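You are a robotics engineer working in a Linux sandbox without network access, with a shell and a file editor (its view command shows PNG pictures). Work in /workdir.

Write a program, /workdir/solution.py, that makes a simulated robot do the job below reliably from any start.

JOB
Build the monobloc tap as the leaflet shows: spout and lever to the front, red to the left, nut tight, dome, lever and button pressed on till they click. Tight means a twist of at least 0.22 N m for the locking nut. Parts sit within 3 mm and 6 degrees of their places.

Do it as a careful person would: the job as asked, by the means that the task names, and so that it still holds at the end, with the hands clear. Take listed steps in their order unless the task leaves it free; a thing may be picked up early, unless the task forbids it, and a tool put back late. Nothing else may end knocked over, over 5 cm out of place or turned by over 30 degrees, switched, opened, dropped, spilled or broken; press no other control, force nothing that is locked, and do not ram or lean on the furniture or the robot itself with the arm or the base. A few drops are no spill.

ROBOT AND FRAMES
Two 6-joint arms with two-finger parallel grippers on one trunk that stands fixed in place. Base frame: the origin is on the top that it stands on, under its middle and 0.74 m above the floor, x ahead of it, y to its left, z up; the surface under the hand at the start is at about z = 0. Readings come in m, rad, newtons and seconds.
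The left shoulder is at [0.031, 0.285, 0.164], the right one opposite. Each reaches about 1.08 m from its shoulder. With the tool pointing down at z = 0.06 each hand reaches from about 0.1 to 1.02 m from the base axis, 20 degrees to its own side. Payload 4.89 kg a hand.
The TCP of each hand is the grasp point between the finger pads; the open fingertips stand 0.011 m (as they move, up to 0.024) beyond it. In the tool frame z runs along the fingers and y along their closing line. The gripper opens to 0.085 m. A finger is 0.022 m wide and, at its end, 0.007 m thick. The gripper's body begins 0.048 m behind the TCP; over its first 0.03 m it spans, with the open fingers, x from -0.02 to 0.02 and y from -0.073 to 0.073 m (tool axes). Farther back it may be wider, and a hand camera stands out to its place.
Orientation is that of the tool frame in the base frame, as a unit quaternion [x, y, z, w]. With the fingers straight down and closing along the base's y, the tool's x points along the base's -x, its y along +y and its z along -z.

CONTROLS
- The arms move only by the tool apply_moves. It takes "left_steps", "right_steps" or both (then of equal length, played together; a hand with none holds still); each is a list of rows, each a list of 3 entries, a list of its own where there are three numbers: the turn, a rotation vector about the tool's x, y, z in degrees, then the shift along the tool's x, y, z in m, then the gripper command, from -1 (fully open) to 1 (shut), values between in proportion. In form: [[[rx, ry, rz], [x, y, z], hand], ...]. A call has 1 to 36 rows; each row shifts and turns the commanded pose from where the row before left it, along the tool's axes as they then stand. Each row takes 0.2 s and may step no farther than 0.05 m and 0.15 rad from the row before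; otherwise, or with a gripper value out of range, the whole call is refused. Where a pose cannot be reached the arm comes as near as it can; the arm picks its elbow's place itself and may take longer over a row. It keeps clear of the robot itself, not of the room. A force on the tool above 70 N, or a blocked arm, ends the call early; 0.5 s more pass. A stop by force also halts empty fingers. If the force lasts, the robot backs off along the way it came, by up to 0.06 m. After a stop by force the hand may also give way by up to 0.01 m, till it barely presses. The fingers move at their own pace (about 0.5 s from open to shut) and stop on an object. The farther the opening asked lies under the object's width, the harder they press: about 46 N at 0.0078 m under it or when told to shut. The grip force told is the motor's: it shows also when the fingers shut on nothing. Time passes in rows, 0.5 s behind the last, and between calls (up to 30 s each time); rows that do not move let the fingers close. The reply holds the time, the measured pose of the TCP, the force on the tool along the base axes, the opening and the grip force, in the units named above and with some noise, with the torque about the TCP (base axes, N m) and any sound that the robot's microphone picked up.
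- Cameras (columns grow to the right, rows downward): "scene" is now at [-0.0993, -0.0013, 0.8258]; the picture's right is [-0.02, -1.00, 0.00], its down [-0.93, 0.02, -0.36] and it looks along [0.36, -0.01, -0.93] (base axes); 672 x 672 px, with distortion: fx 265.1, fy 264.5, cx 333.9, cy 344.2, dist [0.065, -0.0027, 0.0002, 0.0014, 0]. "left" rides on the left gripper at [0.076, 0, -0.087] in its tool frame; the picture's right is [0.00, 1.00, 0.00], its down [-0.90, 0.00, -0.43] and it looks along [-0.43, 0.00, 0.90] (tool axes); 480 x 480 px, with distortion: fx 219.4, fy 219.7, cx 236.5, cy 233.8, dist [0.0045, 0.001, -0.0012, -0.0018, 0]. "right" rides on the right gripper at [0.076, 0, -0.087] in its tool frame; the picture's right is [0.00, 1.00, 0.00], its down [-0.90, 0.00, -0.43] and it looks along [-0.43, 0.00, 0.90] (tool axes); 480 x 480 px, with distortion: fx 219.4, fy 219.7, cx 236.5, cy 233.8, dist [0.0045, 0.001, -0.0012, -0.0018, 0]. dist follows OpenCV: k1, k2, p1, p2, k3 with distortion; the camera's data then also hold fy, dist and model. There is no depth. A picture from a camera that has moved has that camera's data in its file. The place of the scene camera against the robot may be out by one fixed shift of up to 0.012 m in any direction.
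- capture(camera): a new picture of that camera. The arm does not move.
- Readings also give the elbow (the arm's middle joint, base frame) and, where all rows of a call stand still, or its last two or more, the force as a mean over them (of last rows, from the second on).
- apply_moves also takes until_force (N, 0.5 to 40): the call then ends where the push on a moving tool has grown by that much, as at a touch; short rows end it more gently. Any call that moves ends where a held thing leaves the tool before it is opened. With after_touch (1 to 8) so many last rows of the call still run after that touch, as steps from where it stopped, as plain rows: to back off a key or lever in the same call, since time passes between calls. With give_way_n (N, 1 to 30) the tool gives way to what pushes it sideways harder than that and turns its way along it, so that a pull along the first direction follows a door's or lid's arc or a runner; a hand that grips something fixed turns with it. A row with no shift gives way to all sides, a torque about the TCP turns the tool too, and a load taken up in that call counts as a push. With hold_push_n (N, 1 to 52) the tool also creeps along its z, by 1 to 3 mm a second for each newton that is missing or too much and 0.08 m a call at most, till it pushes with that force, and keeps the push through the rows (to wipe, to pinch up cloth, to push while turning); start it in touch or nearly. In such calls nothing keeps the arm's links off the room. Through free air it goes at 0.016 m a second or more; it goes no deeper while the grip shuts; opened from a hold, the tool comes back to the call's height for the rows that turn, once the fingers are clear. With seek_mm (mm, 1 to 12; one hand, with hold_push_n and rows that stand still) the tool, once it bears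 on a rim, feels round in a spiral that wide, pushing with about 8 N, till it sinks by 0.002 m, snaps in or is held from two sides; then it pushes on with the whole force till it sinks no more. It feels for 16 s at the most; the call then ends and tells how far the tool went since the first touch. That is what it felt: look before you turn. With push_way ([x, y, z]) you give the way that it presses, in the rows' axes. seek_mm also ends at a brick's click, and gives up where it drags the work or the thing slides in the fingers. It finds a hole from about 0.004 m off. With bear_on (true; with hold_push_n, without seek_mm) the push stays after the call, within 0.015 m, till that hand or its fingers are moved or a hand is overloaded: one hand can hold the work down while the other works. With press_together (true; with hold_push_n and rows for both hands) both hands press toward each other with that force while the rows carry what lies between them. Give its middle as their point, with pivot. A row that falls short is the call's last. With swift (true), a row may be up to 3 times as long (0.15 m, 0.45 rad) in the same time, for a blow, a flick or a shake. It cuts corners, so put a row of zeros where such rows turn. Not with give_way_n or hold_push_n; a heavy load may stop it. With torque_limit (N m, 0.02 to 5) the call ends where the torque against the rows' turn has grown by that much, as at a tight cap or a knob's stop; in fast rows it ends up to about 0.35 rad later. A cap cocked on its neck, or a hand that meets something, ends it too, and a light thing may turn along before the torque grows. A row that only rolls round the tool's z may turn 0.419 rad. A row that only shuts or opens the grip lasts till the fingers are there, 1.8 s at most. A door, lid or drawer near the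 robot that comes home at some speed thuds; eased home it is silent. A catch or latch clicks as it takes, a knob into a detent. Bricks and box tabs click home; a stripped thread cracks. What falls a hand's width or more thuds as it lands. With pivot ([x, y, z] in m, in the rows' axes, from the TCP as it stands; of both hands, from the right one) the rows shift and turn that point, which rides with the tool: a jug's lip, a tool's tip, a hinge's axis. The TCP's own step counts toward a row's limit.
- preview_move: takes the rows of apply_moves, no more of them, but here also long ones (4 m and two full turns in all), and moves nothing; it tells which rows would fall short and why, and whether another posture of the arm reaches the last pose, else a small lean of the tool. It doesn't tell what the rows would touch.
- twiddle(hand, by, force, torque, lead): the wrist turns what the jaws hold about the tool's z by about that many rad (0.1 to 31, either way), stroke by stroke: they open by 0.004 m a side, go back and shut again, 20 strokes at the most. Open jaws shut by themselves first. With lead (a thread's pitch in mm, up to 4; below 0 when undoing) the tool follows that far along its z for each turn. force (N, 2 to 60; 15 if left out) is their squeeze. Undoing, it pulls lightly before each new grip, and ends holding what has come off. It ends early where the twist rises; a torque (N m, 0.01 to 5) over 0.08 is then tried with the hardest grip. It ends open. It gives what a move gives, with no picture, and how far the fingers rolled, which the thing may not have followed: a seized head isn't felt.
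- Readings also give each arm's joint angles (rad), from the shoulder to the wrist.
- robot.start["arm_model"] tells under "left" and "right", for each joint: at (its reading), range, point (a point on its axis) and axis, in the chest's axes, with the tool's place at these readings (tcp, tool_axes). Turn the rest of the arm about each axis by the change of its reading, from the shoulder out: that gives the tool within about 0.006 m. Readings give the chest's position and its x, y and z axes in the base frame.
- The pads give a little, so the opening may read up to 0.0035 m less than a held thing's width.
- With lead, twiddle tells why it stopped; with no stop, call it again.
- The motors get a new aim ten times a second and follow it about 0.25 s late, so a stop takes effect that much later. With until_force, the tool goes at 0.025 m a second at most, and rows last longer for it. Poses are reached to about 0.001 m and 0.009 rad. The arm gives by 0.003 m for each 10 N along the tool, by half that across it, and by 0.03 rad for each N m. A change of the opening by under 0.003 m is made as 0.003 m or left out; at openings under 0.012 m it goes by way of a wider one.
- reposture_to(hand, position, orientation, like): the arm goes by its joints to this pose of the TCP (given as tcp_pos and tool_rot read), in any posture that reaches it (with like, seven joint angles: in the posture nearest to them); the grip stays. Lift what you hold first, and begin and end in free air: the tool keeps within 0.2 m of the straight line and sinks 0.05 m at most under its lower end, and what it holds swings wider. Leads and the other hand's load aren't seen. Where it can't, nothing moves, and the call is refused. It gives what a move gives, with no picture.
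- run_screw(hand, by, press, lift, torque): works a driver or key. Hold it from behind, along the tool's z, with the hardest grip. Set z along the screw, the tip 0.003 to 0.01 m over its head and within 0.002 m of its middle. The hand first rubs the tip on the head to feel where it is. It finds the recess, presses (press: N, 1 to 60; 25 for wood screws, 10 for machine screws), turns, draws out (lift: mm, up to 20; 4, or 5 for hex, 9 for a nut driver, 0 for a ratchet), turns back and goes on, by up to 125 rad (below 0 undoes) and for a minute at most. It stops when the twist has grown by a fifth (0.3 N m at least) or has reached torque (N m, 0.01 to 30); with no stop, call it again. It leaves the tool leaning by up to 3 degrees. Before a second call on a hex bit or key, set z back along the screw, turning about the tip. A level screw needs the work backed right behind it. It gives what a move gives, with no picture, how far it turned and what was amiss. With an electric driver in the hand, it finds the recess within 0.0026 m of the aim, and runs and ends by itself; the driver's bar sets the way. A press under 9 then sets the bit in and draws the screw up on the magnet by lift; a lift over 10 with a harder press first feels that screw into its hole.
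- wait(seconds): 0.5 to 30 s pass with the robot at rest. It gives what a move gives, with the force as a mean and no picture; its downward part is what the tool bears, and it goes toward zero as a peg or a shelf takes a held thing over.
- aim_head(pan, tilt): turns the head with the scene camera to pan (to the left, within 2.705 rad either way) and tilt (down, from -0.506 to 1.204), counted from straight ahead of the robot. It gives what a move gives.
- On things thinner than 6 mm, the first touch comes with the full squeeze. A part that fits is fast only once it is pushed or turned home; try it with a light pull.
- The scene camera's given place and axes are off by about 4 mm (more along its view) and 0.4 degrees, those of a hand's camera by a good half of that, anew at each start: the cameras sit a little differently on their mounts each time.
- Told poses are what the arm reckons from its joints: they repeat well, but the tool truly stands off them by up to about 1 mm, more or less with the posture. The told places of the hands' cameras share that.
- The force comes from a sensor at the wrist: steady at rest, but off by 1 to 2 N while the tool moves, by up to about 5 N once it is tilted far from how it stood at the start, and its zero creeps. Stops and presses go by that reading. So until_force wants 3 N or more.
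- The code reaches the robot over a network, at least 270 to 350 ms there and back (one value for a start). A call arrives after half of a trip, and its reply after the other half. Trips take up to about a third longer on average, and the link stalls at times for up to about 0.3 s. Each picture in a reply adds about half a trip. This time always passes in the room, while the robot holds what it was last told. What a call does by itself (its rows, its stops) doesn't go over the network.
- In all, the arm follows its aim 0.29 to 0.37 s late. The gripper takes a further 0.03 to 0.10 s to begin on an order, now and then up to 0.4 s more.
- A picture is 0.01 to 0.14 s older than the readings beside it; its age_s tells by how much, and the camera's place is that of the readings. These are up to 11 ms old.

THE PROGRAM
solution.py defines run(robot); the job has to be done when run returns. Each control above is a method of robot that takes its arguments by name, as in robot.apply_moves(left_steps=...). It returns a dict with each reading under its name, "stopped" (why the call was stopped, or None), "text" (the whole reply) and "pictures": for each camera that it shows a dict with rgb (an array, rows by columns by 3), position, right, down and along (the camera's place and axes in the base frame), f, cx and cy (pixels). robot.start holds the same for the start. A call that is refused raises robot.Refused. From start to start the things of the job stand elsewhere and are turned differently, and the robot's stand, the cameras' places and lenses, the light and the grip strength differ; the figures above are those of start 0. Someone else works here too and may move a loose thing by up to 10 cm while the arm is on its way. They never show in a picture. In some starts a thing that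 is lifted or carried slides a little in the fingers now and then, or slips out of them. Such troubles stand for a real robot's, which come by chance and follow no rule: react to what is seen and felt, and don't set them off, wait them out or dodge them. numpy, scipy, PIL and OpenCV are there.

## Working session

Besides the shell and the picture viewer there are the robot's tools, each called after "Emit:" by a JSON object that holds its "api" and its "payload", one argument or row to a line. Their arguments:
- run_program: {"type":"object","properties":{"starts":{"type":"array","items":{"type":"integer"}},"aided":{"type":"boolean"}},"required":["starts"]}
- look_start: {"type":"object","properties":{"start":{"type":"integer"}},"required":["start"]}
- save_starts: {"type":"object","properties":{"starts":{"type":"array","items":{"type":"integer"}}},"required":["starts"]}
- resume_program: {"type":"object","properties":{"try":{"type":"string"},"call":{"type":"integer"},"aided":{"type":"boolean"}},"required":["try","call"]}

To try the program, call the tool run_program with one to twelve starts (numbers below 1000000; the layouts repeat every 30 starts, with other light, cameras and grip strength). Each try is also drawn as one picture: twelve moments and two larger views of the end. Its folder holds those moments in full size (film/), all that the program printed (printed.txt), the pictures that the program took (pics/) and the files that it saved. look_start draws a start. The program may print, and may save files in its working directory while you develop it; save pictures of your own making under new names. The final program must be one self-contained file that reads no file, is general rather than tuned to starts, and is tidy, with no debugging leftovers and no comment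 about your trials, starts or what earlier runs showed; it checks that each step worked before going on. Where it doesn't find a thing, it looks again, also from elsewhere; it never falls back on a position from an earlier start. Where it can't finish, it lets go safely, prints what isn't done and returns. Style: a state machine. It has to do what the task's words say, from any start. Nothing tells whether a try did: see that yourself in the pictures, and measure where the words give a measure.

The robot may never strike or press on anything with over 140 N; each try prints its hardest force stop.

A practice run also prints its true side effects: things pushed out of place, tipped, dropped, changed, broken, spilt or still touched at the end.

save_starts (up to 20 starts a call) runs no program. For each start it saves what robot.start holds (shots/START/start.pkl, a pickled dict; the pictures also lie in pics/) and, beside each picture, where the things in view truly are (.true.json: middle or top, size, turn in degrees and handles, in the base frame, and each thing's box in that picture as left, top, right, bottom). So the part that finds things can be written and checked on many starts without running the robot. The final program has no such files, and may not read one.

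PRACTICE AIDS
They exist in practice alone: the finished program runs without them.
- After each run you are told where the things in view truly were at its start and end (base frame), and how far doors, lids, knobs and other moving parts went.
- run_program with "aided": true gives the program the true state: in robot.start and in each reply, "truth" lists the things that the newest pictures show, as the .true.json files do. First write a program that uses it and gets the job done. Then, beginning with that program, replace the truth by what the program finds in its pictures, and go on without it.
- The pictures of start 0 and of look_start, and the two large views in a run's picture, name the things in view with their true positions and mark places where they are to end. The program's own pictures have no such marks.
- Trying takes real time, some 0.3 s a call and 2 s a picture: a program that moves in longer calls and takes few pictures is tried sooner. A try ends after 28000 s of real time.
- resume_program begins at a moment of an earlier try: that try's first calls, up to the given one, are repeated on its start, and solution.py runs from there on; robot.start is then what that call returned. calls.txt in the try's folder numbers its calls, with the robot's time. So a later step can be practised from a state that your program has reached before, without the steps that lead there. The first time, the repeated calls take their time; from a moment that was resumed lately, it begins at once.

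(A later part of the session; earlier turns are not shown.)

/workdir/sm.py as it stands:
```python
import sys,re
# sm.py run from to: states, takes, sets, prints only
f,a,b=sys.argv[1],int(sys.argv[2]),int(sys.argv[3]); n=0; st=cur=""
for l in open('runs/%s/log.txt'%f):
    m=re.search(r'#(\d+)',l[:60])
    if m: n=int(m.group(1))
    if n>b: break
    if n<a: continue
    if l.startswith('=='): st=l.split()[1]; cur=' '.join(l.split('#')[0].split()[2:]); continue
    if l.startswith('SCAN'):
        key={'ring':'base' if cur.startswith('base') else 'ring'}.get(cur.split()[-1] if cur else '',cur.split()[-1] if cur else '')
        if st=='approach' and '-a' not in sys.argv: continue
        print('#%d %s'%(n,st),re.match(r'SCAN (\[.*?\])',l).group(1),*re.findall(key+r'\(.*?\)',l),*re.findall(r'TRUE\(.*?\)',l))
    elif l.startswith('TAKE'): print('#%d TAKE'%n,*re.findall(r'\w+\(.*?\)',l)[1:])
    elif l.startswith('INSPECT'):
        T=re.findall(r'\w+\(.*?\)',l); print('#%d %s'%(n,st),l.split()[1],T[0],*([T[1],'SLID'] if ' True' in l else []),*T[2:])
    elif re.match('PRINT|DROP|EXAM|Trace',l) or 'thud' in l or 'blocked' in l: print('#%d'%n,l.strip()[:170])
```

```bash
cd /workdir && ./py sm.py 027_start25 618 762 | cut -c1-170 | head -50; echo; ./py sm.py 027_start17 186 450 | cut -c1-170 | grep -v "locate \[pic[0-9]*\] TRUE" | head -70
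```

```text
#622 #622 t1373  r2  -> 334.2 -156.3 187.2 F[-0.3, 0.0, -0.2] T[0.0, -0.08, 0.0] w51.6 thud
#622 DROPPED lever 15/29 [0.3342 -0.1563 0.1872]
#622 PRINT lever: let go on purpose
#624 locate [pic172] lever(320.2 -186.5 17.3 y91.0 t179.7 m0.78 L) TRUE(319 -187 22 y-89 t178)
#628 locate [pic173 pic174] lever(318.8 -187.9 21.7 y90.7 t176.9 m0.73 L) TRUE(319 -187 22 y-89 t178)
#633 TAKE lever(318.9 -187.7 21.5 y90.3 t176.4 m0.57 L) TRUE(319 -187 22 y-89 t178)
#641 hand_over pic177 lever(276.4 11.1 344.5 y10.9 t115.6 m0.00) lever(277.7 10.1 344.6 y11.9 t115.4 m0.62) SLID TRUE(276 10 344 y-131 t116)
#643 hand_over pic178 lever(321.0 -5.6 356.4 y140.5 t115.6 m0.00) TRUE(321 -7 354 y-82 t114)
#654 #654 t1462  l29  -> 339.7 240.2 380.8 F[0.5, -1.4, -0.5] T[0.2, 0.03, -0.01] w29.3 thud stopped in row 29 (left hand): the held thing left the tool; the commanded po
#654 PRINT lever: it slipped out of the fingers
#656 locate [pic179] lever(603.3 206.1 16.6 y8.5 t90.6 m0.52 L) TRUE(268 111 39 y-86 t114)
#664 locate [pic180 pic181] lever(569.5 108.2 10.5 y-39.0 t24.5 m0.46 L) TRUE(268 111 39 y-86 t114)
#665 PRINT lever: no hand can take it where it lies
#667 locate [pic182] lever(266.6 103.5 17.8 y48.3 t0.0 m0.34) TRUE(268 111 39 y-86 t114)
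#671 locate [pic183 pic184] lever(249.6 30.9 169.2 y1.7 t0.7 m0.31 L) TRUE(268 111 39 y-86 t114)
#688 TAKE lever(266.5 100.7 17.8 y62.4 t0.0 m0.25) TRUE(268 111 39 y-86 t114)
#692 PRINT lever: the fingers didn't close on it
#694 locate [pic190] lever(276.1 104.0 15.2 y69.9 t87.7 m0.43 L) TRUE(276 109 38 y-20 t88)
#698 locate [pic191 pic192] lever(275.5 105.5 15.1 y67.9 t88.7 m0.56 L) TRUE(276 109 38 y-20 t88)
#703 PRINT lever: the fingers met something on the way down
#707 locate [pic194] lever(267.3 111.9 14.9 y47.0 t86.7 m0.43 L) TRUE(276 109 38 y-21 t88)
#711 locate [pic195 pic196] lever(280.3 104.8 16.8 y75.7 t86.9 m0.37 L) TRUE(276 109 38 y-21 t88)
#716 PRINT lever: the fingers met something on the way down
#720 locate [pic198] lever(272.0 106.7 14.6 y77.6 t93.8 m0.40 L) TRUE(274 109 38 y-23 t88)
#724 locate [pic199 pic200] lever(285.5 101.7 17.8 y94.4 t0.0 m0.30) TRUE(274 109 38 y-23 t88)
#729 TAKE lever(284.2 101.4 17.8 y90.9 t0.0 m0.23) TRUE(274 109 38 y-23 t88)
#739 TAKE lever(284.1 100.0 17.8 y82.2 t0.0 m0.21) TRUE(274 109 38 y-23 t88)
#745 TAKE lever(284.1 100.8 17.8 y83.2 t0.0 m0.22) TRUE(274 109 38 y-23 t88)
#748 PRINT lever: the fingers didn't close on it
#750 locate [pic208] lever(290.2 108.5 15.1 y88.0 t89.9 m0.59 L) TRUE(290 108 38 y-1 t89)
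#754 locate [pic209 pic210] lever(291.7 104.8 15.6 y89.8 t89.7 m0.43 L) TRUE(290 108 38 y-1 t89)
#759 PRINT lever: the fingers met something on the way down
#761 PRINT Not done: lever, button

#191 #191 t431  l2  -> 326.4 -34.4 198.7 F[0.0, 1.7, -0.4] T[-0.26, 0.02, 0.03] w32.7 thud
#191 DROPPED spout 12/12 [0.3264 -0.0344 0.1987]
#191 PRINT spout: let go on purpose
#193 locate [pic54] spout(381.9 -140.1 27.6 y-9.9 t17.5 m0.51 L) TRUE(367 -143 19 y61 t90)
#198 locate [pic55 pic56] spout(367.7 -138.8 16.9 y-30.9 t86.8 m0.43 L) TRUE(367 -143 19 y61 t90)
#205 PRINT spout: the fingers met something on the way down
#207 locate [pic59] spout(369.2 -142.6 20.1 y-27.5 t84.2 m0.46 L) TRUE(368 -141 19 y62 t90)
#211 locate [pic60 pic61] spout(369.2 -136.4 16.7 y-29.5 t89.9 m0.49 L) TRUE(368 -141 19 y62 t90)
#217 locate [pic64] spout(354.5 -145.3 25.0 y-5.0 t22.7 m0.31 L) TRUE(368 -141 19 y62 t90)
#221 locate [pic65 pic66] spout(359.6 -142.9 17.8 y-6.8 t24.0 m0.28 L) TRUE(368 -141 19 y62 t90)
#223 locate [pic67] spout(357.2 -136.6 52.6 y-10.5 t9.6 m0.35 L) TRUE(368 -141 19 y62 t90)
#227 locate [pic68 pic69] spout(332.3 -66.3 30.9 y-90.7 t22.8 m0.26 L) TRUE(368 -141 19 y62 t90)
#229 locate [pic70] spout(352.2 -155.7 53.7 y2.9 t5.4 m0.33 L) TRUE(368 -141 19 y62 t90)
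#233 locate [pic71 pic72] TRUE(368 -141 19 y62 t90)
#235 locate [pic73] spout(358.2 -127.2 54.8 y177.7 t5.1 m0.36 L) TRUE(368 -141 19 y62 t90)
#239 locate [pic74 pic75] spout(369.5 -143.0 23.4 y-7.6 t15.4 m0.27 L) TRUE(368 -141 19 y62 t90)
#241 locate [pic76] spout(336.6 -149.2 27.1 y174.6 t19.4 m0.35 L) TRUE(368 -141 19 y62 t90)
#245 locate [pic77 pic78] TRUE(368 -141 19 y62 t90)
#247 locate [pic79] spout(368.8 -140.4 27.6 y-4.3 t21.5 m0.47 L) TRUE(368 -141 19 y62 t90)
#251 locate [pic80 pic81] spout(369.4 -140.0 22.9 y-7.8 t28.7 m0.29 L) TRUE(368 -141 19 y62 t90)
#255 locate [pic82] spout(344.1 -263.4 27.1 y166.5 t14.4 m0.26 L) TRUE(368 -141 19 y62 t90)
#261 locate [pic83 pic84] spout(341.3 -145.1 25.3 y-4.3 t23.9 m0.31 L) TRUE(368 -141 19 y62 t90)
#266 TAKE spout(343.2 -139.7 27.3 y-7.1 t26.7 m0.32 L) TRUE(368 -141 19 y62 t90)
#272 PRINT spout: the fingers didn't close on it
#274 locate [pic87] spout(367.6 -136.6 19.4 y-28.3 t91.6 m0.51 L) TRUE(368 -140 19 y62 t90)
#278 locate [pic88 pic89] spout(368.4 -136.6 19.6 y-28.0 t91.7 m0.47 L) TRUE(368 -140 19 y62 t90)
#282 locate [pic91] spout(337.6 -151.4 53.3 y3.6 t1.5 m0.28 L) TRUE(368 -140 19 y62 t90)
#286 locate [pic92 pic93] spout(370.6 -144.3 22.9 y-6.0 t20.0 m0.26 L) TRUE(368 -140 19 y62 t90)
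#288 locate [pic94] spout(368.4 -140.1 27.6 y-10.2 t21.2 m0.31 L) TRUE(368 -140 19 y62 t90)
#292 locate [pic95 pic96] TRUE(368 -140 19 y62 t90)
#294 locate [pic97] spout(331.2 -145.0 28.9 y174.8 t22.8 m0.32 L) TRUE(368 -140 19 y62 t90)
#298 locate [pic98 pic99] TRUE(368 -140 19 y62 t90)
#300 locate [pic100] spout(347.0 -126.7 53.1 y-177.1 t5.8 m0.41 L) TRUE(368 -140 19 y62 t90)
#304 locate [pic101 pic102] spout(367.7 -135.5 26.0 y-9.6 t12.0 m0.26 L) TRUE(368 -140 19 y62 t90)
#306 locate [pic103] spout(337.6 -148.6 27.3 y175.2 t19.4 m0.35 L) TRUE(368 -140 19 y62 t90)
#310 locate [pic104 pic105] TRUE(368 -140 19 y62 t90)
#312 locate [pic106] spout(372.3 -140.3 26.9 y-5.0 t19.5 m0.44 L) TRUE(368 -140 19 y62 t90)
#316 locate [pic107 pic108] spout(373.1 -138.6 20.9 y-9.4 t23.4 m0.28 L) TRUE(368 -140 19 y62 t90)
#324 locate [pic110] spout(309.7 -615.1 53.7 y-22.1 t4.1 m0.44 L) TRUE(368 -140 19 y62 t90)
#328 locate [pic111 pic112] TRUE(368 -140 19 y62 t90)
#331 locate [pic113] spout(334.0 -1.2 28.7 y87.6 t13.1 m0.38 L) TRUE(368 -140 19 y62 t90)
#331 locate [pic113] spout(334.0 -1.2 28.7 y87.6 t13.1 m0.38 L) TRUE(368 -140 19 y62 t90)
#332 PRINT spout: no hand can take it where it lies
#334 locate [pic114] spout(367.4 -137.3 19.2 y-27.7 t89.7 m0.55 L) TRUE(368 -140 19 y62 t90)
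#339 locate [pic115 pic116] spout(368.9 -137.5 19.7 y-28.0 t88.9 m0.49 L) TRUE(368 -140 19 y62 t90)
#350 TAKE spout(367.9 -140.3 26.8 y-10.2 t20.7 m0.20 L) TRUE(368 -140 19 y62 t90)
#356 TAKE spout(368.4 -141.5 26.3 y-9.6 t18.3 m0.20 L) TRUE(368 -140 19 y62 t90)
#363 bring pic124 spout(303.4 -33.3 194.3 y0.1 t0.5 m0.00) spout(314.4 -33.2 191.1 y177.9 t100.3 m0.35) SLID TRUE(301 -34 188 y-48 t80)
#366 hand_over pic125 spout(310.9 76.1 342.6 y-140.1 t90.1 m0.00) spout(307.1 88.3 339.2 y-153.4 t94.6 m0.44) SLID TRUE(306 88 342 y149 t135)
#368 hand_over pic126 spout(330.5 68.3 342.7 y-155.1 t90.1 m0.00) TRUE(329 68 345 y146 t134)
#379 PRINT spout: the other hand didn't close on it
#381 set_down pic127 spout(160.1 -59.5 123.1 y24.1 t110.8 m0.00) spout(161.6 -59.1 114.4 y27.0 t136.1 m0.39) SLID TRUE(163 -60 125 y161 t83)
#383 set_down pic128 spout(161.1 -60.1 111.3 y26.9 t136.1 m0.00) TRUE(162 -61 122 y161 t83)
#387 set_down [pic129] spout(147.6 -12.1 21.6 y-142.4 t78.9 m0.38 L) TRUE(148 -13 27 y28 t132)
#389 locate [pic130] spout(146.3 -10.2 19.9 y-143.8 t70.6 m0.35 L) TRUE(148 -13 27 y28 t132)
#393 locate [pic131 pic132] spout(130.0 -17.1 26.0 y-163.3 t22.0 m0.34 L) TRUE(149 -13 27 y28 t131)
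#398 PRINT spout: the fingers met something on the way down
#400 locate [pic134] spout(135.9 -16.8 25.7 y-166.3 t22.8 m0.32 L) TRUE(148 -13 27 y28 t131)
#406 locate [pic135 pic136] spout(145.3 -10.0 18.9 y-141.8 t91.9 m0.35 L) TRUE(149 -12 27 y29 t130)
#411 TAKE spout(143.0 -7.5 20.2 y-141.0 t93.0 m0.29 L) TRUE(149 -12 27 y29 t129)
#418 set_down pic139 spout(160.8 -29.9 44.8 y123.1 t18.8 m0.00) spout(169.6 -33.6 48.8 y124.3 t17.8 m0.33) SLID TRUE(168 -29 50 y135 t45)
#420 set_down pic140 spout(160.2 -30.1 46.9 y126.9 t21.4 m0.00) spout(158.7 -21.2 49.2 y124.3 t23.8 m0.36) SLID TRUE(158 -26 49 y134 t53)
#422 set_down pic141 spout(160.1 -30.0 48.4 y125.2 t22.1 m0.00) TRUE(160 -35 48 y138 t52)
#426 set_down [pic142] spout(153.3 -37.9 18.3 y150.5 t91.1 m0.50 L) TRUE(156 -41 19 y61 t90)
#428 locate [pic143] spout(152.7 -35.8 17.1 y150.9 t92.8 m0.50 L) TRUE(156 -41 19 y61 t90)
#432 locate [pic144 pic145] spout(154.5 -37.0 14.9 y151.5 t89.6 m0.52 L) TRUE(156 -41 19 y61 t90)
#436 TAKE spout(156.5 -38.3 16.1 y153.2 t95.0 m0.44 L) TRUE(156 -41 19 y61 t90)
#443 PRINT spout: it slipped out of the fingers
#445 locate [pic148] spout(151.3 -60.5 19.3 y135.8 t101.6 m0.48 L) TRUE(147 -63 19 y47 t90)
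```

```bash
cd /workdir && ls && wc -l src/* && cat build.py && cat ed.py
```

```text
build.py
col.pkl
core.py
dev
dv.py
ed.py
kin0.py
lg.py
lib0.py
mont.py
pics
py
runs
set.pkl
set2.pkl
shots
sm.py
solution.py
src
src_bak_021
src_bak_023
start0
v
vis0.py
   93 src/00_head.py
  129 src/10_shapes.py
   47 src/15_models.py
  110 src/20_arm.py
  218 src/30_view.py
  225 src/35_search.py
  242 src/40_parts.py
  191 src/50_hand.py
  195 src/55_plan.py
  502 src/60_job.py
 1952 total
import glob,sys,re
parts=[open(f).read() for f in sorted(glob.glob('/workdir/src/*.py'))]
txt=''.join(parts).rstrip()+'\n'
open('/workdir/core.py','w').write(txt)
if len(sys.argv)==1:   # final build: no note hooks
    txt=txt.replace("    def note(self, *a):\n        pass\n\n","")
    txt=''.join(l for l in txt.splitlines(True) if not l.lstrip().startswith('self.note('))
    assert 'note(' not in txt
for f in sys.argv[1:]: txt+='\n\n'+open(f).read()
open('/workdir/solution.py','w').write(txt)
def sub(f,a,b,n=1):
    f=f if '/' in f else __import__('glob').glob('/workdir/src/%s*'%f)[0]
    s=open(f).read(); assert s.count(a)>=1,(f,a); assert n!=1 or s.count(a)==1,('many',f,a)
    open(f,'w').write(s.replace(a,b))
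def between(f,a,b,new):
    f=f if '/' in f else __import__('glob').glob('/workdir/src/%s*'%f)[0]
    s=open(f).read(); i=s.index(a); j=s.index(b,i) if b else len(s); open(f,'w').write(s[:i]+new+s[j:])
```

```bash
cd /workdir && cat src/00_head.py src/10_shapes.py src/15_models.py
```

```text
"""Builds the monobloc tap: finds each part with the cameras, fits it on the body and checks it.

Lengths are in metres and angles in radians unless a name or a docstring says otherwise.
A pose is a 4 x 4 matrix in the robot's base frame.
"""
import contextlib
import copy
import itertools
from dataclasses import dataclass, field, replace

import cv2
import numpy as np
from scipy.spatial import cKDTree
from scipy.spatial.transform import Rotation

MM = 0.001
DEG = np.pi / 180
X, Y, UP = np.eye(3)


# ---------------------------------------------------------------- geometry

def unit(v):
    return v / (np.linalg.norm(v, axis=-1, keepdims=True) + 1e-12)


def dot(a, b):
    return np.einsum('...i,...i->...', a, b)


def wrap(angle, period=2 * np.pi):
    return (angle + period / 2) % period - period / 2


def frame(rotation=np.eye(3), origin=np.zeros(3)):
    """Poses from rotations and origins, either of which may be a stack."""
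    rotation, origin = np.asarray(rotation, float), np.asarray(origin, float)
    pose = np.zeros(np.broadcast_shapes(rotation.shape[:-2], origin.shape[:-1]) + (4, 4))
    pose[..., :3, :3], pose[..., :3, 3], pose[..., 3, 3] = rotation, origin, 1
    return pose


def shift(x=0.0, y=0.0, z=0.0):
    return frame(origin=[x, y, z])


def turn(axis, angle):
    return frame(Rotation.from_rotvec(np.multiply.outer(angle, axis)).as_matrix())


def moved(pose, offset):
    """The pose shifted along the base axes."""
    return frame(pose[..., :3, :3], pose[..., :3, 3] + offset)


def carry(pose, points):
    return points @ pose[:3, :3].T + pose[:3, 3]


def inverse(pose):
    return np.linalg.inv(pose)


def rotation_between(a, b):
    """The rotation vector that takes pose a to pose b, along the axes of a."""
    return Rotation.from_matrix(np.swapaxes(a[..., :3, :3], -1, -2) @ b[..., :3, :3]).as_rotvec()


def distance(a, b):
    return np.linalg.norm(a[..., :3, 3] - b[..., :3, 3], axis=-1)


def heading(pose):
    return np.arctan2(pose[..., 1, 0], pose[..., 0, 0])


def tilt(pose):
    return np.arccos(np.clip(pose[..., 2, 2], -1, 1))


def combinations(*choices):
    """One flat array for each list of choices, together running through all their combinations."""
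    return [values.ravel() for values in np.meshgrid(*choices, indexing='ij')]


def capsule_gaps(centres, radii, ends, capsule_radii):
    """For each of N postures, the gap of each of K balls to the nearest of C capsules."""
    start, span = ends[:, None, :, 0], ends[:, None, :, 1] - ends[:, None, :, 0]
    offset = centres[:, :, None] - start
    along = np.clip(dot(offset, span) / (dot(span, span) + 1e-12), 0, 1)
    return (np.linalg.norm(offset - along[..., None] * span, axis=-1) - capsule_radii).min(axis=2) - radii


# ---------------------------------------------------------------- shapes (given in millimetres)

CHROME, WHITE, BRASS, BLUE, RED, WOOD, DARK, MAT, PLAIN = range(9)
ROUND = np.arange(48) * 2 * np.pi / 48


def loop(radius, z, corners=0, angles=ROUND):
    """A level circle, or a regular polygon around it with a flat toward +x."""
    if corners:
        radius = radius / np.cos(wrap(angles, 2 * np.pi / corners))
    return np.column_stack([radius * np.cos(angles), radius * np.sin(angles), z + 0 * angles])


def lathe(*profile):
    """Loops along a profile that runs outward at the bottom, then upward and inward."""
    return np.array([loop(*point) for point in profile])


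def box(x, y, z):
    corners = np.array([[x[0], y[0]], [x[1], y[0]], [x[1], y[1]], [x[0], y[1]]], float)
    middle = 0 * corners + corners.mean(axis=0)
    return np.array([np.column_stack([outline, np.full(4, height)])
                     for outline, height in ((middle, z[0]), (corners, z[0]), (corners, z[1]), (middle, z[1]))])


def disc(radius, centre):
    return lathe((radius, 0), (0, 0))[:, ::2] + centre


def pipe(radius, path):
    """A round pipe along a path in the x-z plane, shut at its far end."""
    path = np.array([[x, 0, z] for x, z in path], float)
    normals = np.cross(unit(np.gradient(path, axis=0)), -Y)
    cos, sin = np.cos(ROUND[::2, None]), np.sin(ROUND[::2, None])
    loops = [centre + radius * (cos * normal + sin * Y) for centre, normal in zip(path, normals)]
    return np.array(loops + [0 * loops[-1] + path[-1]])


def evenly(weights, count):
    """So many indices, each as often as its weight deserves."""
    return np.searchsorted(np.cumsum(weights), (np.arange(count) + 0.5) / count * weights.sum())


def scatter(quads, areas, count):
    """Points spread evenly over quadrilaterals, and the one that each lies on."""
    index = evenly(areas, count)
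    u, v = (np.arange(count)[:, None] * [0.754878, 0.56984] % 1).T[:, :, None]
    q = quads[index]
    return (q[:, 0] * (1 - u) + q[:, 1] * u) * (1 - v) + (q[:, 3] * (1 - u) + q[:, 2] * u) * v, index


def mirrors_mat(colours, normals, rays, up):
    """Where chrome throws the look down to the bench, so that it hardly stands out from it."""
    return (colours == CHROME) & (2 * dot(normals, rays) * (normals @ up) - rays @ up < -0.15)


class Shape:
    """A thing's surface, from lofts: each a stack of loops with the colours of the bands between them."""

    def __init__(self, *lofts, spacing=3 * MM):
        quads, colours, edges = [], [], []
        for loops, colour in lofts:
            loops = loops * MM
            after = np.roll(loops, -1, axis=1)
            index = sum(map(len, quads)) + np.arange(loops[1:, :, 0].size).reshape(len(loops) - 1, -1)
            quads.append(np.stack([loops[:-1], after[:-1], after[1:], loops[1:]], axis=2).reshape(-1, 4, 3))
            colours.append(np.broadcast_to(np.reshape(colour, (len(colour), -1)) if np.ndim(colour) else colour,
                                           index.shape).ravel())
            closed = np.allclose(loops[0], loops[-1])
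            edges += [(loops[1:-1], after[1:-1], index[:-1], index[1:]),
                      (loops[:-1], loops[1:], np.roll(index, 1, axis=1), index),
                      (loops[:1], after[:1], index[-1:] if closed else index[:1], index[:1])]
        self.quads, colours = np.concatenate(quads), np.concatenate(colours)
        spans = np.cross(self.quads[:, 2] - self.quads[:, 0], self.quads[:, 3] - self.quads[:, 1]) / 2
        self.normals, areas = unit(spans / MM ** 2), np.linalg.norm(spans, axis=1)
        self.low, self.high = self.quads.min(axis=(0, 1)), self.quads.max(axis=(0, 1))
        self.middle = (self.low + self.high) / 2
        self.radius = np.linalg.norm(self.quads - self.middle, axis=-1).max()

        start, end = (np.concatenate([edge[k].reshape(-1, 3) for edge in edges]) for k in (0, 1))
        faces = np.column_stack([np.concatenate([edge[k].ravel() for edge in edges]) for k in (2, 3)])
        pieces = np.ceil(np.linalg.norm(end - start, axis=1) / (1.3 * spacing) - 0.05).astype(int)
        edge = np.repeat(np.arange(len(pieces)), pieces)
        share = (np.arange(len(edge)) - np.repeat(np.cumsum(pieces) - pieces, pieces) + 0.5) / pieces[edge]
        self.edge_points = start[edge] + share[:, None] * (end - start)[edge]
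        self.edge_steps = (end - start)[edge] / pieces[edge, None]
        a, b = faces[edge].T
        self.edge_normals, self.edge_colours = (self.normals[a], self.normals[b]), (colours[a], colours[b])
        self.edge_sharp = (dot(*self.edge_normals) < np.cos(28 * DEG)) | (colours[a] != colours[b]) | (a == b)

        inner = scatter(self.quads, areas, int(areas.sum() / spacing ** 2))[0]
        self.skin = np.vstack([inner, self.edge_points[self.edge_sharp]])
        colour_share = np.bincount(colours, areas)[colours] / areas.sum()
        self.spots, index = scatter(self.quads, areas / np.minimum(colour_share, 0.05), 500)
        self.spot_normals, self.spot_colours = self.normals[index], colours[index]

    def hides(self, eye, points):
        """Which points this shape hides from an eye; both are given in the shape's frame."""
        facing = dot(self.normals, eye - self.quads[:, 0]) > 0
        corners, normals, rays = self.quads[facing] - eye, self.normals[facing], points - eye
        walls = np.cross(corners, np.roll(corners, -1, axis=1))
        through = (walls @ rays.T <= 1e-12).all(axis=1)
        return (through & (normals @ rays.T < dot(normals, corners[:, 0])[:, None] - 0.25 * MM)).any(axis=0)

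    def outline(self, eye, up):
        """Points, directions and weights (lengths, less where chrome mirrors the mat) of the edges that an eye sees."""
        rays = unit(eye - self.edge_points)
        facing = [dot(normals, rays) > 0 for normals in self.edge_normals]
        showing = [faces & ~mirrors_mat(colours, normals, rays, up)
                   for faces, colours, normals in zip(facing, self.edge_colours, self.edge_normals)]
        rim = (facing[0] != facing[1]) | (self.edge_sharp & facing[0])
        seen = np.flatnonzero(rim | (showing[0] != showing[1]))
        seen = seen[~self.hides(eye, self.edge_points[seen])]
        rays, steps = rays[seen], self.edge_steps[seen]
        contour = np.cross(self.edge_normals[0][seen] + self.edge_normals[1][seen], rays)
        directions = unit(np.where((rim & ~self.edge_sharp)[seen, None], contour, steps))
        lengths = np.abs(dot(steps, np.cross(rays, np.cross(directions, rays))))
        return self.edge_points[seen], directions, lengths * np.where((showing[0] | showing[1])[seen], 1, 0.3)

    def face(self, eye, up):
        """Points and colours of the surface that an eye sees, and how squarely it sees them."""
        rays = unit(eye - self.spots)
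        facing = dot(self.spot_normals, rays)
        telling = (self.spot_colours != PLAIN) & ~mirrors_mat(self.spot_colours, self.spot_normals, rays, up)
        seen = np.flatnonzero((facing > 0.2) & telling)
        seen = seen[~self.hides(eye, self.spots[seen])]
        return self.spots[seen], self.spot_colours[seen], facing[seen]


def cartridge_shape():
    foot = lathe((0, 0), (17.4, 0), (17.4, 4))
    foot[..., 0] = np.minimum(foot[..., 0], 10)
    body = lathe((17.4, 4), (17.4, 33.5), (11, 33.5), (11, 47.3), (4.5, 47.3, 4), (4.5, 66, 4), (0, 66))
    return Shape((np.vstack([foot, body]), [BLUE] * 5 + [WHITE] * 4), (disc(2.5, (0, 14.2, 33.7)), RED))


def lever_shape():
    hub = lathe((0, 14), (6.2, 14), (6.2, 0), (19.7, 0), (18.7, 25), (4.1, 25), (4.1, 30.5), (0, 30.5))
    handle = box((-90, -14), (-6.8, 6.8), (-5, 0))
    handle[..., 2] += 19.4 - 0.18 * handle[..., 0]
    return Shape((hub, CHROME), (handle, CHROME))


def spout_shape():
    bend = np.linspace(-25, 90, 9) * DEG
    path = [(-24, 24.4), (-60, 40.2), (-100, 57.7), *zip(-151.5 - 15 * np.sin(bend), 65 + 15 * np.cos(bend)), (-166.5, 51)]
    return Shape((lathe((22, 0), (25.4, 0), (25.4, 50), (22, 50), (22, 0)), CHROME), (pipe(10, path), CHROME))


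# Each part stands on its origin as it does on the finished tap: the front is -x and the left is +y.
BASE_RING = Shape((lathe((21.7, 0), (28.4, 0), (28.4, 6.3), (26.4, 10), (21.7, 10), (21.7, 0)), CHROME))
BEARING_RING = Shape((lathe((21.5, 0), (25.5, 0), (25.5, 8), (21.5, 8), (21.5, 0)), WHITE))
SPOUT = spout_shape()
CARTRIDGE = cartridge_shape()
NUT = Shape((lathe((21.5, 0), (23.3, 0), (23.3, 15), (16, 15, 6), (16, 26, 6), (11.4, 26), (11.4, 13.3), (21.5, 13.3),
                   (21.5, 0)), BRASS))
DOME = Shape((lathe((24.7, 0), (26.4, 0), (26.4, 20), (23.6, 30), (21, 35), (18.9, 35), (24.7, 20), (24.7, 0)), CHROME),
             (disc(24.7, (0, 0, 0)), DARK))
LEVER = lever_shape()
BUTTON = Shape((lathe((0, 3.5), (5.6, 3.5), (5.6, 0), (8.7, 0), (8.7, 9), (0, 9)), [np.where(ROUND < np.pi - 0.01, RED, BLUE)]),
               spacing=1.5 * MM)
BLOCK = Shape((box((-55, 55), (-75, 75), (0, 38)), [PLAIN, PLAIN, WHITE]),
              (disc(5.8, (-34, 52, 38.3)), RED), (disc(5.8, (-34, -52, 38.3)), BLUE),
              (lathe((20.9, 38), (20.9, 128.7), (18.9, 130.8), (18.8, 97), (0, 97)), BRASS))
REST = Shape((box((-113, 113), (-36, 36), (0, 8.5)), WOOD), (box((-104, -72), (-17.5, 17.5), (8.5, 60)), WOOD),
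             (lathe((18.7, 8.5), (18.7, 22), (0, 22)) + (76.5, 0, 0), WOOD), spacing=5 * MM)
CARTON = Shape((box((-65, 65), (-150, 150), (0, 70)), WOOD), spacing=10 * MM)
LEAFLET = Shape((box((0, 2), (-210, 210), (0, 300)) @ turn(Y, 28 * DEG)[:3, :3].T, WHITE), spacing=10 * MM)

# Yaws, in degrees, at which only its coloured marks tell a shape from itself.
LOOK_ALIKES = {CARTRIDGE: range(0, 360, 90), BUTTON: range(0, 360, 10)}
# Shapes that look much the same from below: the half turn that shows it, and the lead in merit that proves it.
UNDERSIDES = {BASE_RING: (shift(z=10 * MM) @ turn(X, np.pi), 0.05), LEVER: (shift(z=31 * MM) @ turn(X, np.pi), 0.11),
              BUTTON: (shift(z=9 * MM) @ turn(Y, np.pi), -0.08)}
```

```bash
cd /workdir && cat src/20_arm.py src/30_view.py
```

```text
# ---------------------------------------------------------------- the arms as bodies

FULL_OPENING = 0.085
PAD_HALF_WIDTH = 0.011
HAND_DOWN = frame(np.diag([-1.0, 1.0, -1.0]))
SHOULDER = np.array([0.06, 0.42, 0.164])
JOINT_RANGE = np.array([[-2.9, 2.9], [-1.6, 1.9], [0.15, 2.8], [-1.1, 4.7], [0.25, 2.89], [-2.95, 2.95]])
MAST = np.array([[[[0.028, 0, 0], [-0.228, 0, 0.83]], [[0, 0, 0], [0, 0, 0.02]]]]), np.array([0.01, 0.03])
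SELF_MARGIN = 0.03


def tip_reach(opening):
    """How far the fingertips stand beyond the TCP."""
    return np.interp(opening / MM, [0, 18, 35, 50, 57, 70, 85], [24.1, 24.3, 23.3, 21.0, 19.6, 16.2, 11.0]) * MM


def hand_balls(opening):
    """Centres in the tool frame and radii of balls that cover the hand."""
    tip, half = tip_reach(opening), opening / 2
    finger = [(x, half + 0.0035, tip - back, 0.004)
              for x in (-0.007, 0, 0.007) for back in (0.004, 0.011, 0.018, 0.026, 0.034)]
    finger += [(0, half + 0.012, tip - 0.036, 0.011), (0, half + 0.017, tip - 0.052, 0.015),
               (0, half / 2 + 0.034, -0.055, 0.016), (0, 0.052, -0.082, 0.021), (0, 0.022, -0.068, 0.02)]
    balls = finger + [(x, -y, z, r) for x, y, z, r in finger]
    balls += [(0, 0, -0.068, 0.02), (0, 0, -0.11, 0.04), (0, 0, -0.145, 0.04), (0, 0, -0.18, 0.04),
              (0.08, 0, -0.102, 0.026), (0.05, 0, -0.112, 0.02), (-0.04, 0, -0.105, 0.025)]
    balls = np.array(balls)
    return balls[:, :3], balls[:, 3]


class Posture:
    """Joint angles, their slack to the limits, and link capsules of one arm for a stack of tool poses."""

    RADII = np.array([0.075, 0.06, 0.06, 0.05, 0.055, 0.038, 0.04, 0.04, 0.04])

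    def __init__(self, side, poses):
        self.poses = poses = poses.reshape(-1, 4, 4)
        flip = np.array([1, side, 1])
        x, z = poses[:, :3, 0] * flip, poses[:, :3, 2] * flip
        wrist = poses[:, :3, 3] * flip - 0.242 * z
        reach = wrist - SHOULDER
        offset = 0.134 / np.hypot(reach[:, 0], reach[:, 1])
        swing = np.arctan2(-reach[:, 1], reach[:, 0]) - np.arcsin(np.minimum(offset, 1))
        out = np.column_stack([np.cos(swing), -np.sin(swing), 0 * swing])
        across = np.cross(UP, out)

        def in_plane(angle):
            return np.sin(angle)[:, None] * out + np.cos(angle)[:, None] * UP

        pitch = np.arctan2(-dot(z, out), -z[:, 2])
        link = in_plane(pitch + np.pi / 2)
        ahead, above = dot(reach - 0.1 * link, out), (reach - 0.1 * link)[:, 2]
        fold = np.arccos(np.clip((ahead ** 2 + above ** 2 - 0.425 ** 2 - 0.392 ** 2) / (2 * 0.425 * 0.392), -1, 1))
        lift = np.arctan2(ahead, above) - np.arctan2(0.392 * np.sin(fold), 0.425 + 0.392 * np.cos(fold))
        sideways = np.cross(z, link)
        self.roll = np.arctan2(dot(x, sideways), -dot(x, link))
        self.roll_axes = -link * flip, sideways * flip
        bend = np.arccos(np.clip(-dot(z, across), -1, 1))
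        self.joints = np.column_stack([swing, lift, fold, lift + fold - pitch, bend, self.roll])
        self.slack = np.column_stack(
            [0.9 - offset, self.joints - JOINT_RANGE[:, 0], JOINT_RANGE[:, 1] - self.joints]).min(axis=1)

        shoulder = SHOULDER + 0 * out
        elbow = shoulder + 0.425 * in_plane(lift)
        fore = elbow + 0.392 * in_plane(lift + fold)
        self.links = np.array([
            (shoulder - 0.164 * UP, shoulder - 0.12 * UP), (shoulder - 0.1 * UP, shoulder + 0.02 * UP),
            (shoulder - 0.038 * across, shoulder - 0.158 * across), (shoulder - 0.138 * across, elbow - 0.138 * across),
            (elbow - 0.027 * across, elbow - 0.147 * across), (elbow - 0.007 * across, fore - 0.007 * across),
            (fore + 0.013 * across, fore - 0.127 * across), (wrist - 0.11 * link, wrist + 0.01 * link),
            (wrist - 0.02 * z, wrist + 0.06 * z)]).transpose(2, 0, 1, 3) * flip

    def link_balls(self, first, last):
        """Balls strung along some of the links."""
        ends = self.links[:, first:last + 1]
        share = np.linspace(0, 1, 6)[:, None]
        centres = ends[:, :, None, 0] * (1 - share) + ends[:, :, None, 1] * share
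        return centres.reshape(len(ends), -1, 3), np.repeat(self.RADII[first:last + 1], len(share))

    def place(self, points):
        """Points of the tool frame, in the base frame for each posture."""
        return np.einsum('nij,kj->nki', self.poses[:, :3, :3], points) + self.poses[:, None, :3, 3]


def glide(side, start, goal, stride, arc=False):
    """Tool poses from start to goal, one for each row, with the wrist rolling evenly inside its range."""
    rolls = Posture(side, np.array([start, goal])).roll
    foot = complex(SHOULDER[0], side * SHOULDER[1])

    def at(share):
        share = share[:, None]
        origin = start[:3, 3] * (1 - share) + goal[:3, 3] * share
        if arc:
            a, b = complex(*start[:2, 3]) - foot, complex(*goal[:2, 3]) - foot
            spot = foot + a * (b / a) ** share[:, 0]
            origin[:, 0], origin[:, 1] = spot.real, spot.imag
        z = unit(start[:3, 2] * (1 - share) + goal[:3, 2] * share)
        roll = rolls[0] * (1 - share) + rolls[1] * share
        zero, quarter = Posture(side, frame(np.stack([z, z, z], axis=-1), origin)).roll_axes
        x = zero * np.cos(roll) + quarter * np.sin(roll)
        return frame(np.stack([x, np.cross(z, x), z], axis=-1), origin)

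    fine = np.linspace(0, 1, 61)
    poses = at(fine)
    rows = np.maximum(distance(poses[:-1], poses[1:]) / stride,
                      np.linalg.norm(rotation_between(poses[:-1], poses[1:]), axis=1) / 0.13)
    rows = np.concatenate([[0], np.cumsum(rows + 1e-9)])
    return at(np.interp(np.linspace(0, rows[-1], int(np.ceil(rows[-1])) + 1)[1:], rows, fine))


# ---------------------------------------------------------------- pictures

CAMERA = frame(np.array([[0, -0.9034, -0.4287], [1, 0, 0], [0, -0.4287, 0.9034]]), [0.076, 0, -0.087])
MAT_COLOUR = np.array([88.0, 106.0, 78.0])


@dataclass(eq=False)
class Thing:
    """A shape at a pose. It is level if it stands flat on a known floor; merit tells how well it was seen."""
    shape: Shape
    pose: np.ndarray
    level: bool = True
    merit: float = 0.0

    @property
    def middle(self):
        return carry(self.pose, self.shape.middle)

    @property
    def skin(self):
        return carry(self.pose, self.shape.skin)

    def hides(self, eye, points):
        rays = unit(points - eye)
        near = np.linalg.norm(np.cross(rays, self.middle - eye), axis=1) < self.shape.radius
        if near.any():
            local = inverse(self.pose)
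            near[near] = self.shape.hides(carry(local, eye), carry(local, points[near]))
        return near


def sample(image, pixels, interpolation=cv2.INTER_LINEAR):
    """The values of an image at a stack of (column, row) places; zero outside it."""
    count = pixels.size // 2
    grid = np.zeros((count // 256 + 1, 256, 2), np.float32)
    grid.reshape(-1, 2)[:count] = pixels.reshape(-1, 2)
    values = cv2.remap(image, grid, None, interpolation).reshape(grid.size // 2, -1)
    return values[:count].reshape(pixels.shape[:-1] + image.shape[2:])


class View:
    """One picture, balanced on the green mat, with the pose of its camera (x right, y down, z along the view)."""

    def __init__(self, picture, mount=np.eye(4), opening=None):
        axes = Rotation.from_matrix(np.column_stack([picture[k] for k in ('right', 'down', 'along')]))
        self.told = frame(axes.as_matrix(), picture['position'])
        self.pose = self.told @ mount
        self.focus = np.array([picture['f'], picture.get('fy', picture['f'])])
        self.centre = np.array([picture['cx'], picture['cy']])
        self.lens = np.array(picture.get('dist', np.zeros(5)), float)
        self.rgb = cv2.GaussianBlur(np.asarray(picture['rgb'], np.float32), (0, 0), 0.5)
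        self.clear = np.pad(np.ones(np.subtract(self.rgb.shape[:2], 6), np.float32), 3)
        if opening is not None:
            self.blank_fingers(opening)
        red, green, blue = np.moveaxis(self.rgb, -1, 0)
        mat = (green ** 2 > 1.33 * red * blue) & (green > 0.88 * red) & (green > 35) & (self.clear > 0)
        if mat.sum() > 2000:
            self.rgb = self.rgb * (MAT_COLOUR / np.median(self.rgb[mat], axis=0)).astype(np.float32)
        self.slopes = [cv2.Scharr(self.rgb, -1, *axis, scale=1 / 32) for axis in ((1, 0), (0, 1))]

    @property
    def eye(self):
        return self.pose[:3, 3]

    @property
    def tool(self):
        return self.told @ inverse(CAMERA)

    def pixels(self, points):
        """Where points of the base frame show."""
        local = (points - self.eye) @ self.pose[:3, :3]
        x, y = np.clip(np.moveaxis(local[..., :2] / np.maximum(local[..., 2:], 1e-3), -1, 0), -2.5, 2.5)
        k1, k2, p1, p2, k3 = self.lens
        r2 = x * x + y * y
        gain = 1 + r2 * (k1 + r2 * (k2 + r2 * k3))
        return np.stack([x * gain + 2 * p1 * x * y + p2 * (r2 + 2 * x * x),
                         y * gain + 2 * p2 * x * y + p1 * (r2 + 2 * y * y)], axis=-1) * self.focus + self.centre

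    def blank_fingers(self, opening):
        """Marks the part of a hand camera's picture that the gripper covers."""
        tip, half = tip_reach(opening) / MM, opening / MM / 2
        for side in (-1, 1):
            for corners in (box((-11, 11), (half, half + 8), (tip - 38, tip)),
                            box((-14, 14), (half + 3, half + 24), (tip - 60, tip - 36)),
                            box((-19, 19), (half / 2 + 8, half + 32), (-80, tip - 52)),
                            box((-20, 20), (0, 90), (-80, -50))):
                self.blank(carry(self.tool, corners.reshape(-1, 3) * [MM, side * MM, MM]))
        self.clear = cv2.erode(self.clear, np.ones((5, 5), np.uint8))

    def blank(self, points):
        """Leaves out what lies behind the hull of some points."""
        ahead = points[(points - self.eye) @ self.pose[:3, 2] > 0.01]
        if len(ahead) > 2:
            cv2.fillConvexPoly(self.clear, cv2.convexHull(self.pixels(ahead).round().astype(np.int32)), 0)

    def without(self, things):
        """The same picture with some things left out."""
        view = copy.copy(self)
        view.clear = self.clear.copy()
        for thing in things:
            view.blank(thing.skin)
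        return view

    def across(self, points, directions):
        """Pixels of edge points, and the picture's directions square to the edges."""
        pixels = self.pixels(points)
        along = unit((self.pixels(points + directions * 0.1 * MM) - pixels) / MM)
        return pixels, along[..., ::-1] * [1, -1]

    def edginess(self, pixels, normals, interpolation=cv2.INTER_LINEAR):
        """The contrast of the picture's edges that run square to the given normals."""
        dx, dy = (sample(slope, pixels, interpolation) for slope in self.slopes)
        nx, ny = normals[..., :1].astype(np.float32), normals[..., 1:].astype(np.float32)
        square, along = dx * nx + dy * ny, dx * ny - dy * nx
        return np.maximum(np.sqrt(dot(square, square)) - np.sqrt(dot(along, along)), 0)

    def outline(self, thing, others=()):
        """The edges of a thing that this picture shows: points and directions in the thing's frame, and lengths."""
        points, directions, lengths = thing.shape.outline(carry(inverse(thing.pose), self.eye), thing.pose[2, :3])
        seen = self.shows(carry(thing.pose, points), others)
        return points[seen], directions[seen], lengths[seen]

    def shows(self, points, others=()):
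        """Which points are in the picture and hidden by none of some things."""
        seen = sample(self.clear, self.pixels(points)) > 0.99
        for other in others:
            seen[seen] = ~other.hides(self.eye, points[seen])
        return seen


def firmness(contrast):
    """Contrast on a scale from 0 (grain) to 1 (a plain edge)."""
    return contrast ** 2 / (contrast ** 2 + 7.0 ** 2)


class EdgeMatch:
    """The edges of a picture that lie near a thing's outline."""

    def __init__(self, view, thing, others, reach):
        self.view = view
        self.slack = np.hypot(0.8, 0.45 * MM * view.focus[0] / np.linalg.norm(thing.middle - view.eye))
        self.points, directions, self.lengths = view.outline(thing, others)
        if not len(self.points):
            return
        self.pixels, self.normals = view.across(carry(thing.pose, self.points), directions @ thing.pose[:3, :3].T)
        steps = np.arange(-reach - 0.5, reach + 0.6, 0.5)
        places = self.pixels[:, None] + steps[:, None] * self.normals[:, None]
        contrast = view.edginess(places, self.normals[:, None], cv2.INTER_CUBIC) * sample(view.clear, places)
        before, peak, after = contrast[:, :-2], contrast[:, 1:-1], contrast[:, 2:]
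        self.strengths = np.where((peak > before) & (peak >= after), firmness(peak), 0)
        self.offsets = steps[1:-1] + np.clip(0.25 * (after - before) / np.maximum(2 * peak - before - after, 1e-6), -1, 1)

    def travel(self, pose):
        """How far the outline moves across itself, in pixels, if the thing takes another pose."""
        return dot(self.view.pixels(carry(pose, self.points)) - self.pixels, self.normals)

    def pull(self, travel, spread):
        """For each point, how much it is drawn to the edges near it, and how far."""
        misses = self.offsets - travel[:, None]
        weights = self.strengths * np.exp(-0.5 * (misses / spread) ** 2)
        total = weights.sum(axis=1)
        return total / (total + 0.25), dot(weights, misses) / (total + 1e-9)

    def agreement(self):
        return (self.strengths * np.exp(-0.5 * (self.offsets / self.slack) ** 2)).max(axis=1)


def twist(values):
    """A small motion from a shift and a rotation vector."""
    return frame(Rotation.from_rotvec(values[3:]).as_matrix(), values[:3])


def fit(thing, views, leeway, others=(), reach=4.0, axes=np.eye(3), mount_leeway=None):
    """Draws a thing's outline onto the edges of some pictures and returns it there.

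    leeway tells how far off its pose may be, as shifts along and turns about the given axes. With mount_leeway
    the camera's seat on the hand is fitted too, and the views are corrected by it.
    """
    scales = np.concatenate([leeway, np.zeros(6) if mount_leeway is None else mount_leeway])
    free = np.flatnonzero(scales)
    pivot, cameras = frame(axes, thing.middle), [view.pose for view in views]

    def placed(values):
        full = np.zeros(12)
        full[free] = values * scales[free]
        for view, camera in zip(views, cameras):
            view.pose = camera @ twist(full[6:])
        return pivot @ twist(full[:6]) @ inverse(pivot) @ thing.pose

    values = np.zeros(len(free))
    for spreads in (reach * np.array([0.6, 0.5, 0.4, 0.3]), (1.2, 1.0, 0.9, 0.8), (0.8, 0.7, 0.6, 0.6)):
        current = Thing(thing.shape, placed(values))
        matches = [EdgeMatch(view, current, others, max(2.5 * spreads[0], 2.0)) for view in views]
        matches = [match for match in matches if len(match.points)]
        if not matches:
            break
        slopes = []
        for nudge in 0.01 * np.eye(len(free)):
            pose = placed(values + nudge)
            slopes.append([match.travel(pose) / 0.01 for match in matches])
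        slopes, change = [np.column_stack(columns) for columns in zip(*slopes)], 0 * values
        for spread in np.repeat(spreads, 2):
            normal, drive = np.eye(len(free)), -(values + change)
            for match, slope in zip(matches, slopes):
                weights, misses = match.pull(slope @ change, spread)
                weights = weights * match.lengths / (6 * MM) / spread ** 2
                normal, drive = normal + slope.T * weights @ slope, drive + slope.T @ (weights * misses)
            change = change + np.linalg.solve(normal, drive)
        values = values + change
    return replace(thing, pose=placed(values))


def edge_score(thing, views, others=()):
    """The share of a thing's outline that lies on edges of the pictures."""
    matches = [match for match in (EdgeMatch(view, thing, others, 2.5) for view in views) if len(match.points)]
    return sum(match.agreement() @ match.lengths for match in matches) / (sum(m.lengths.sum() for m in matches) + 0.01)
```

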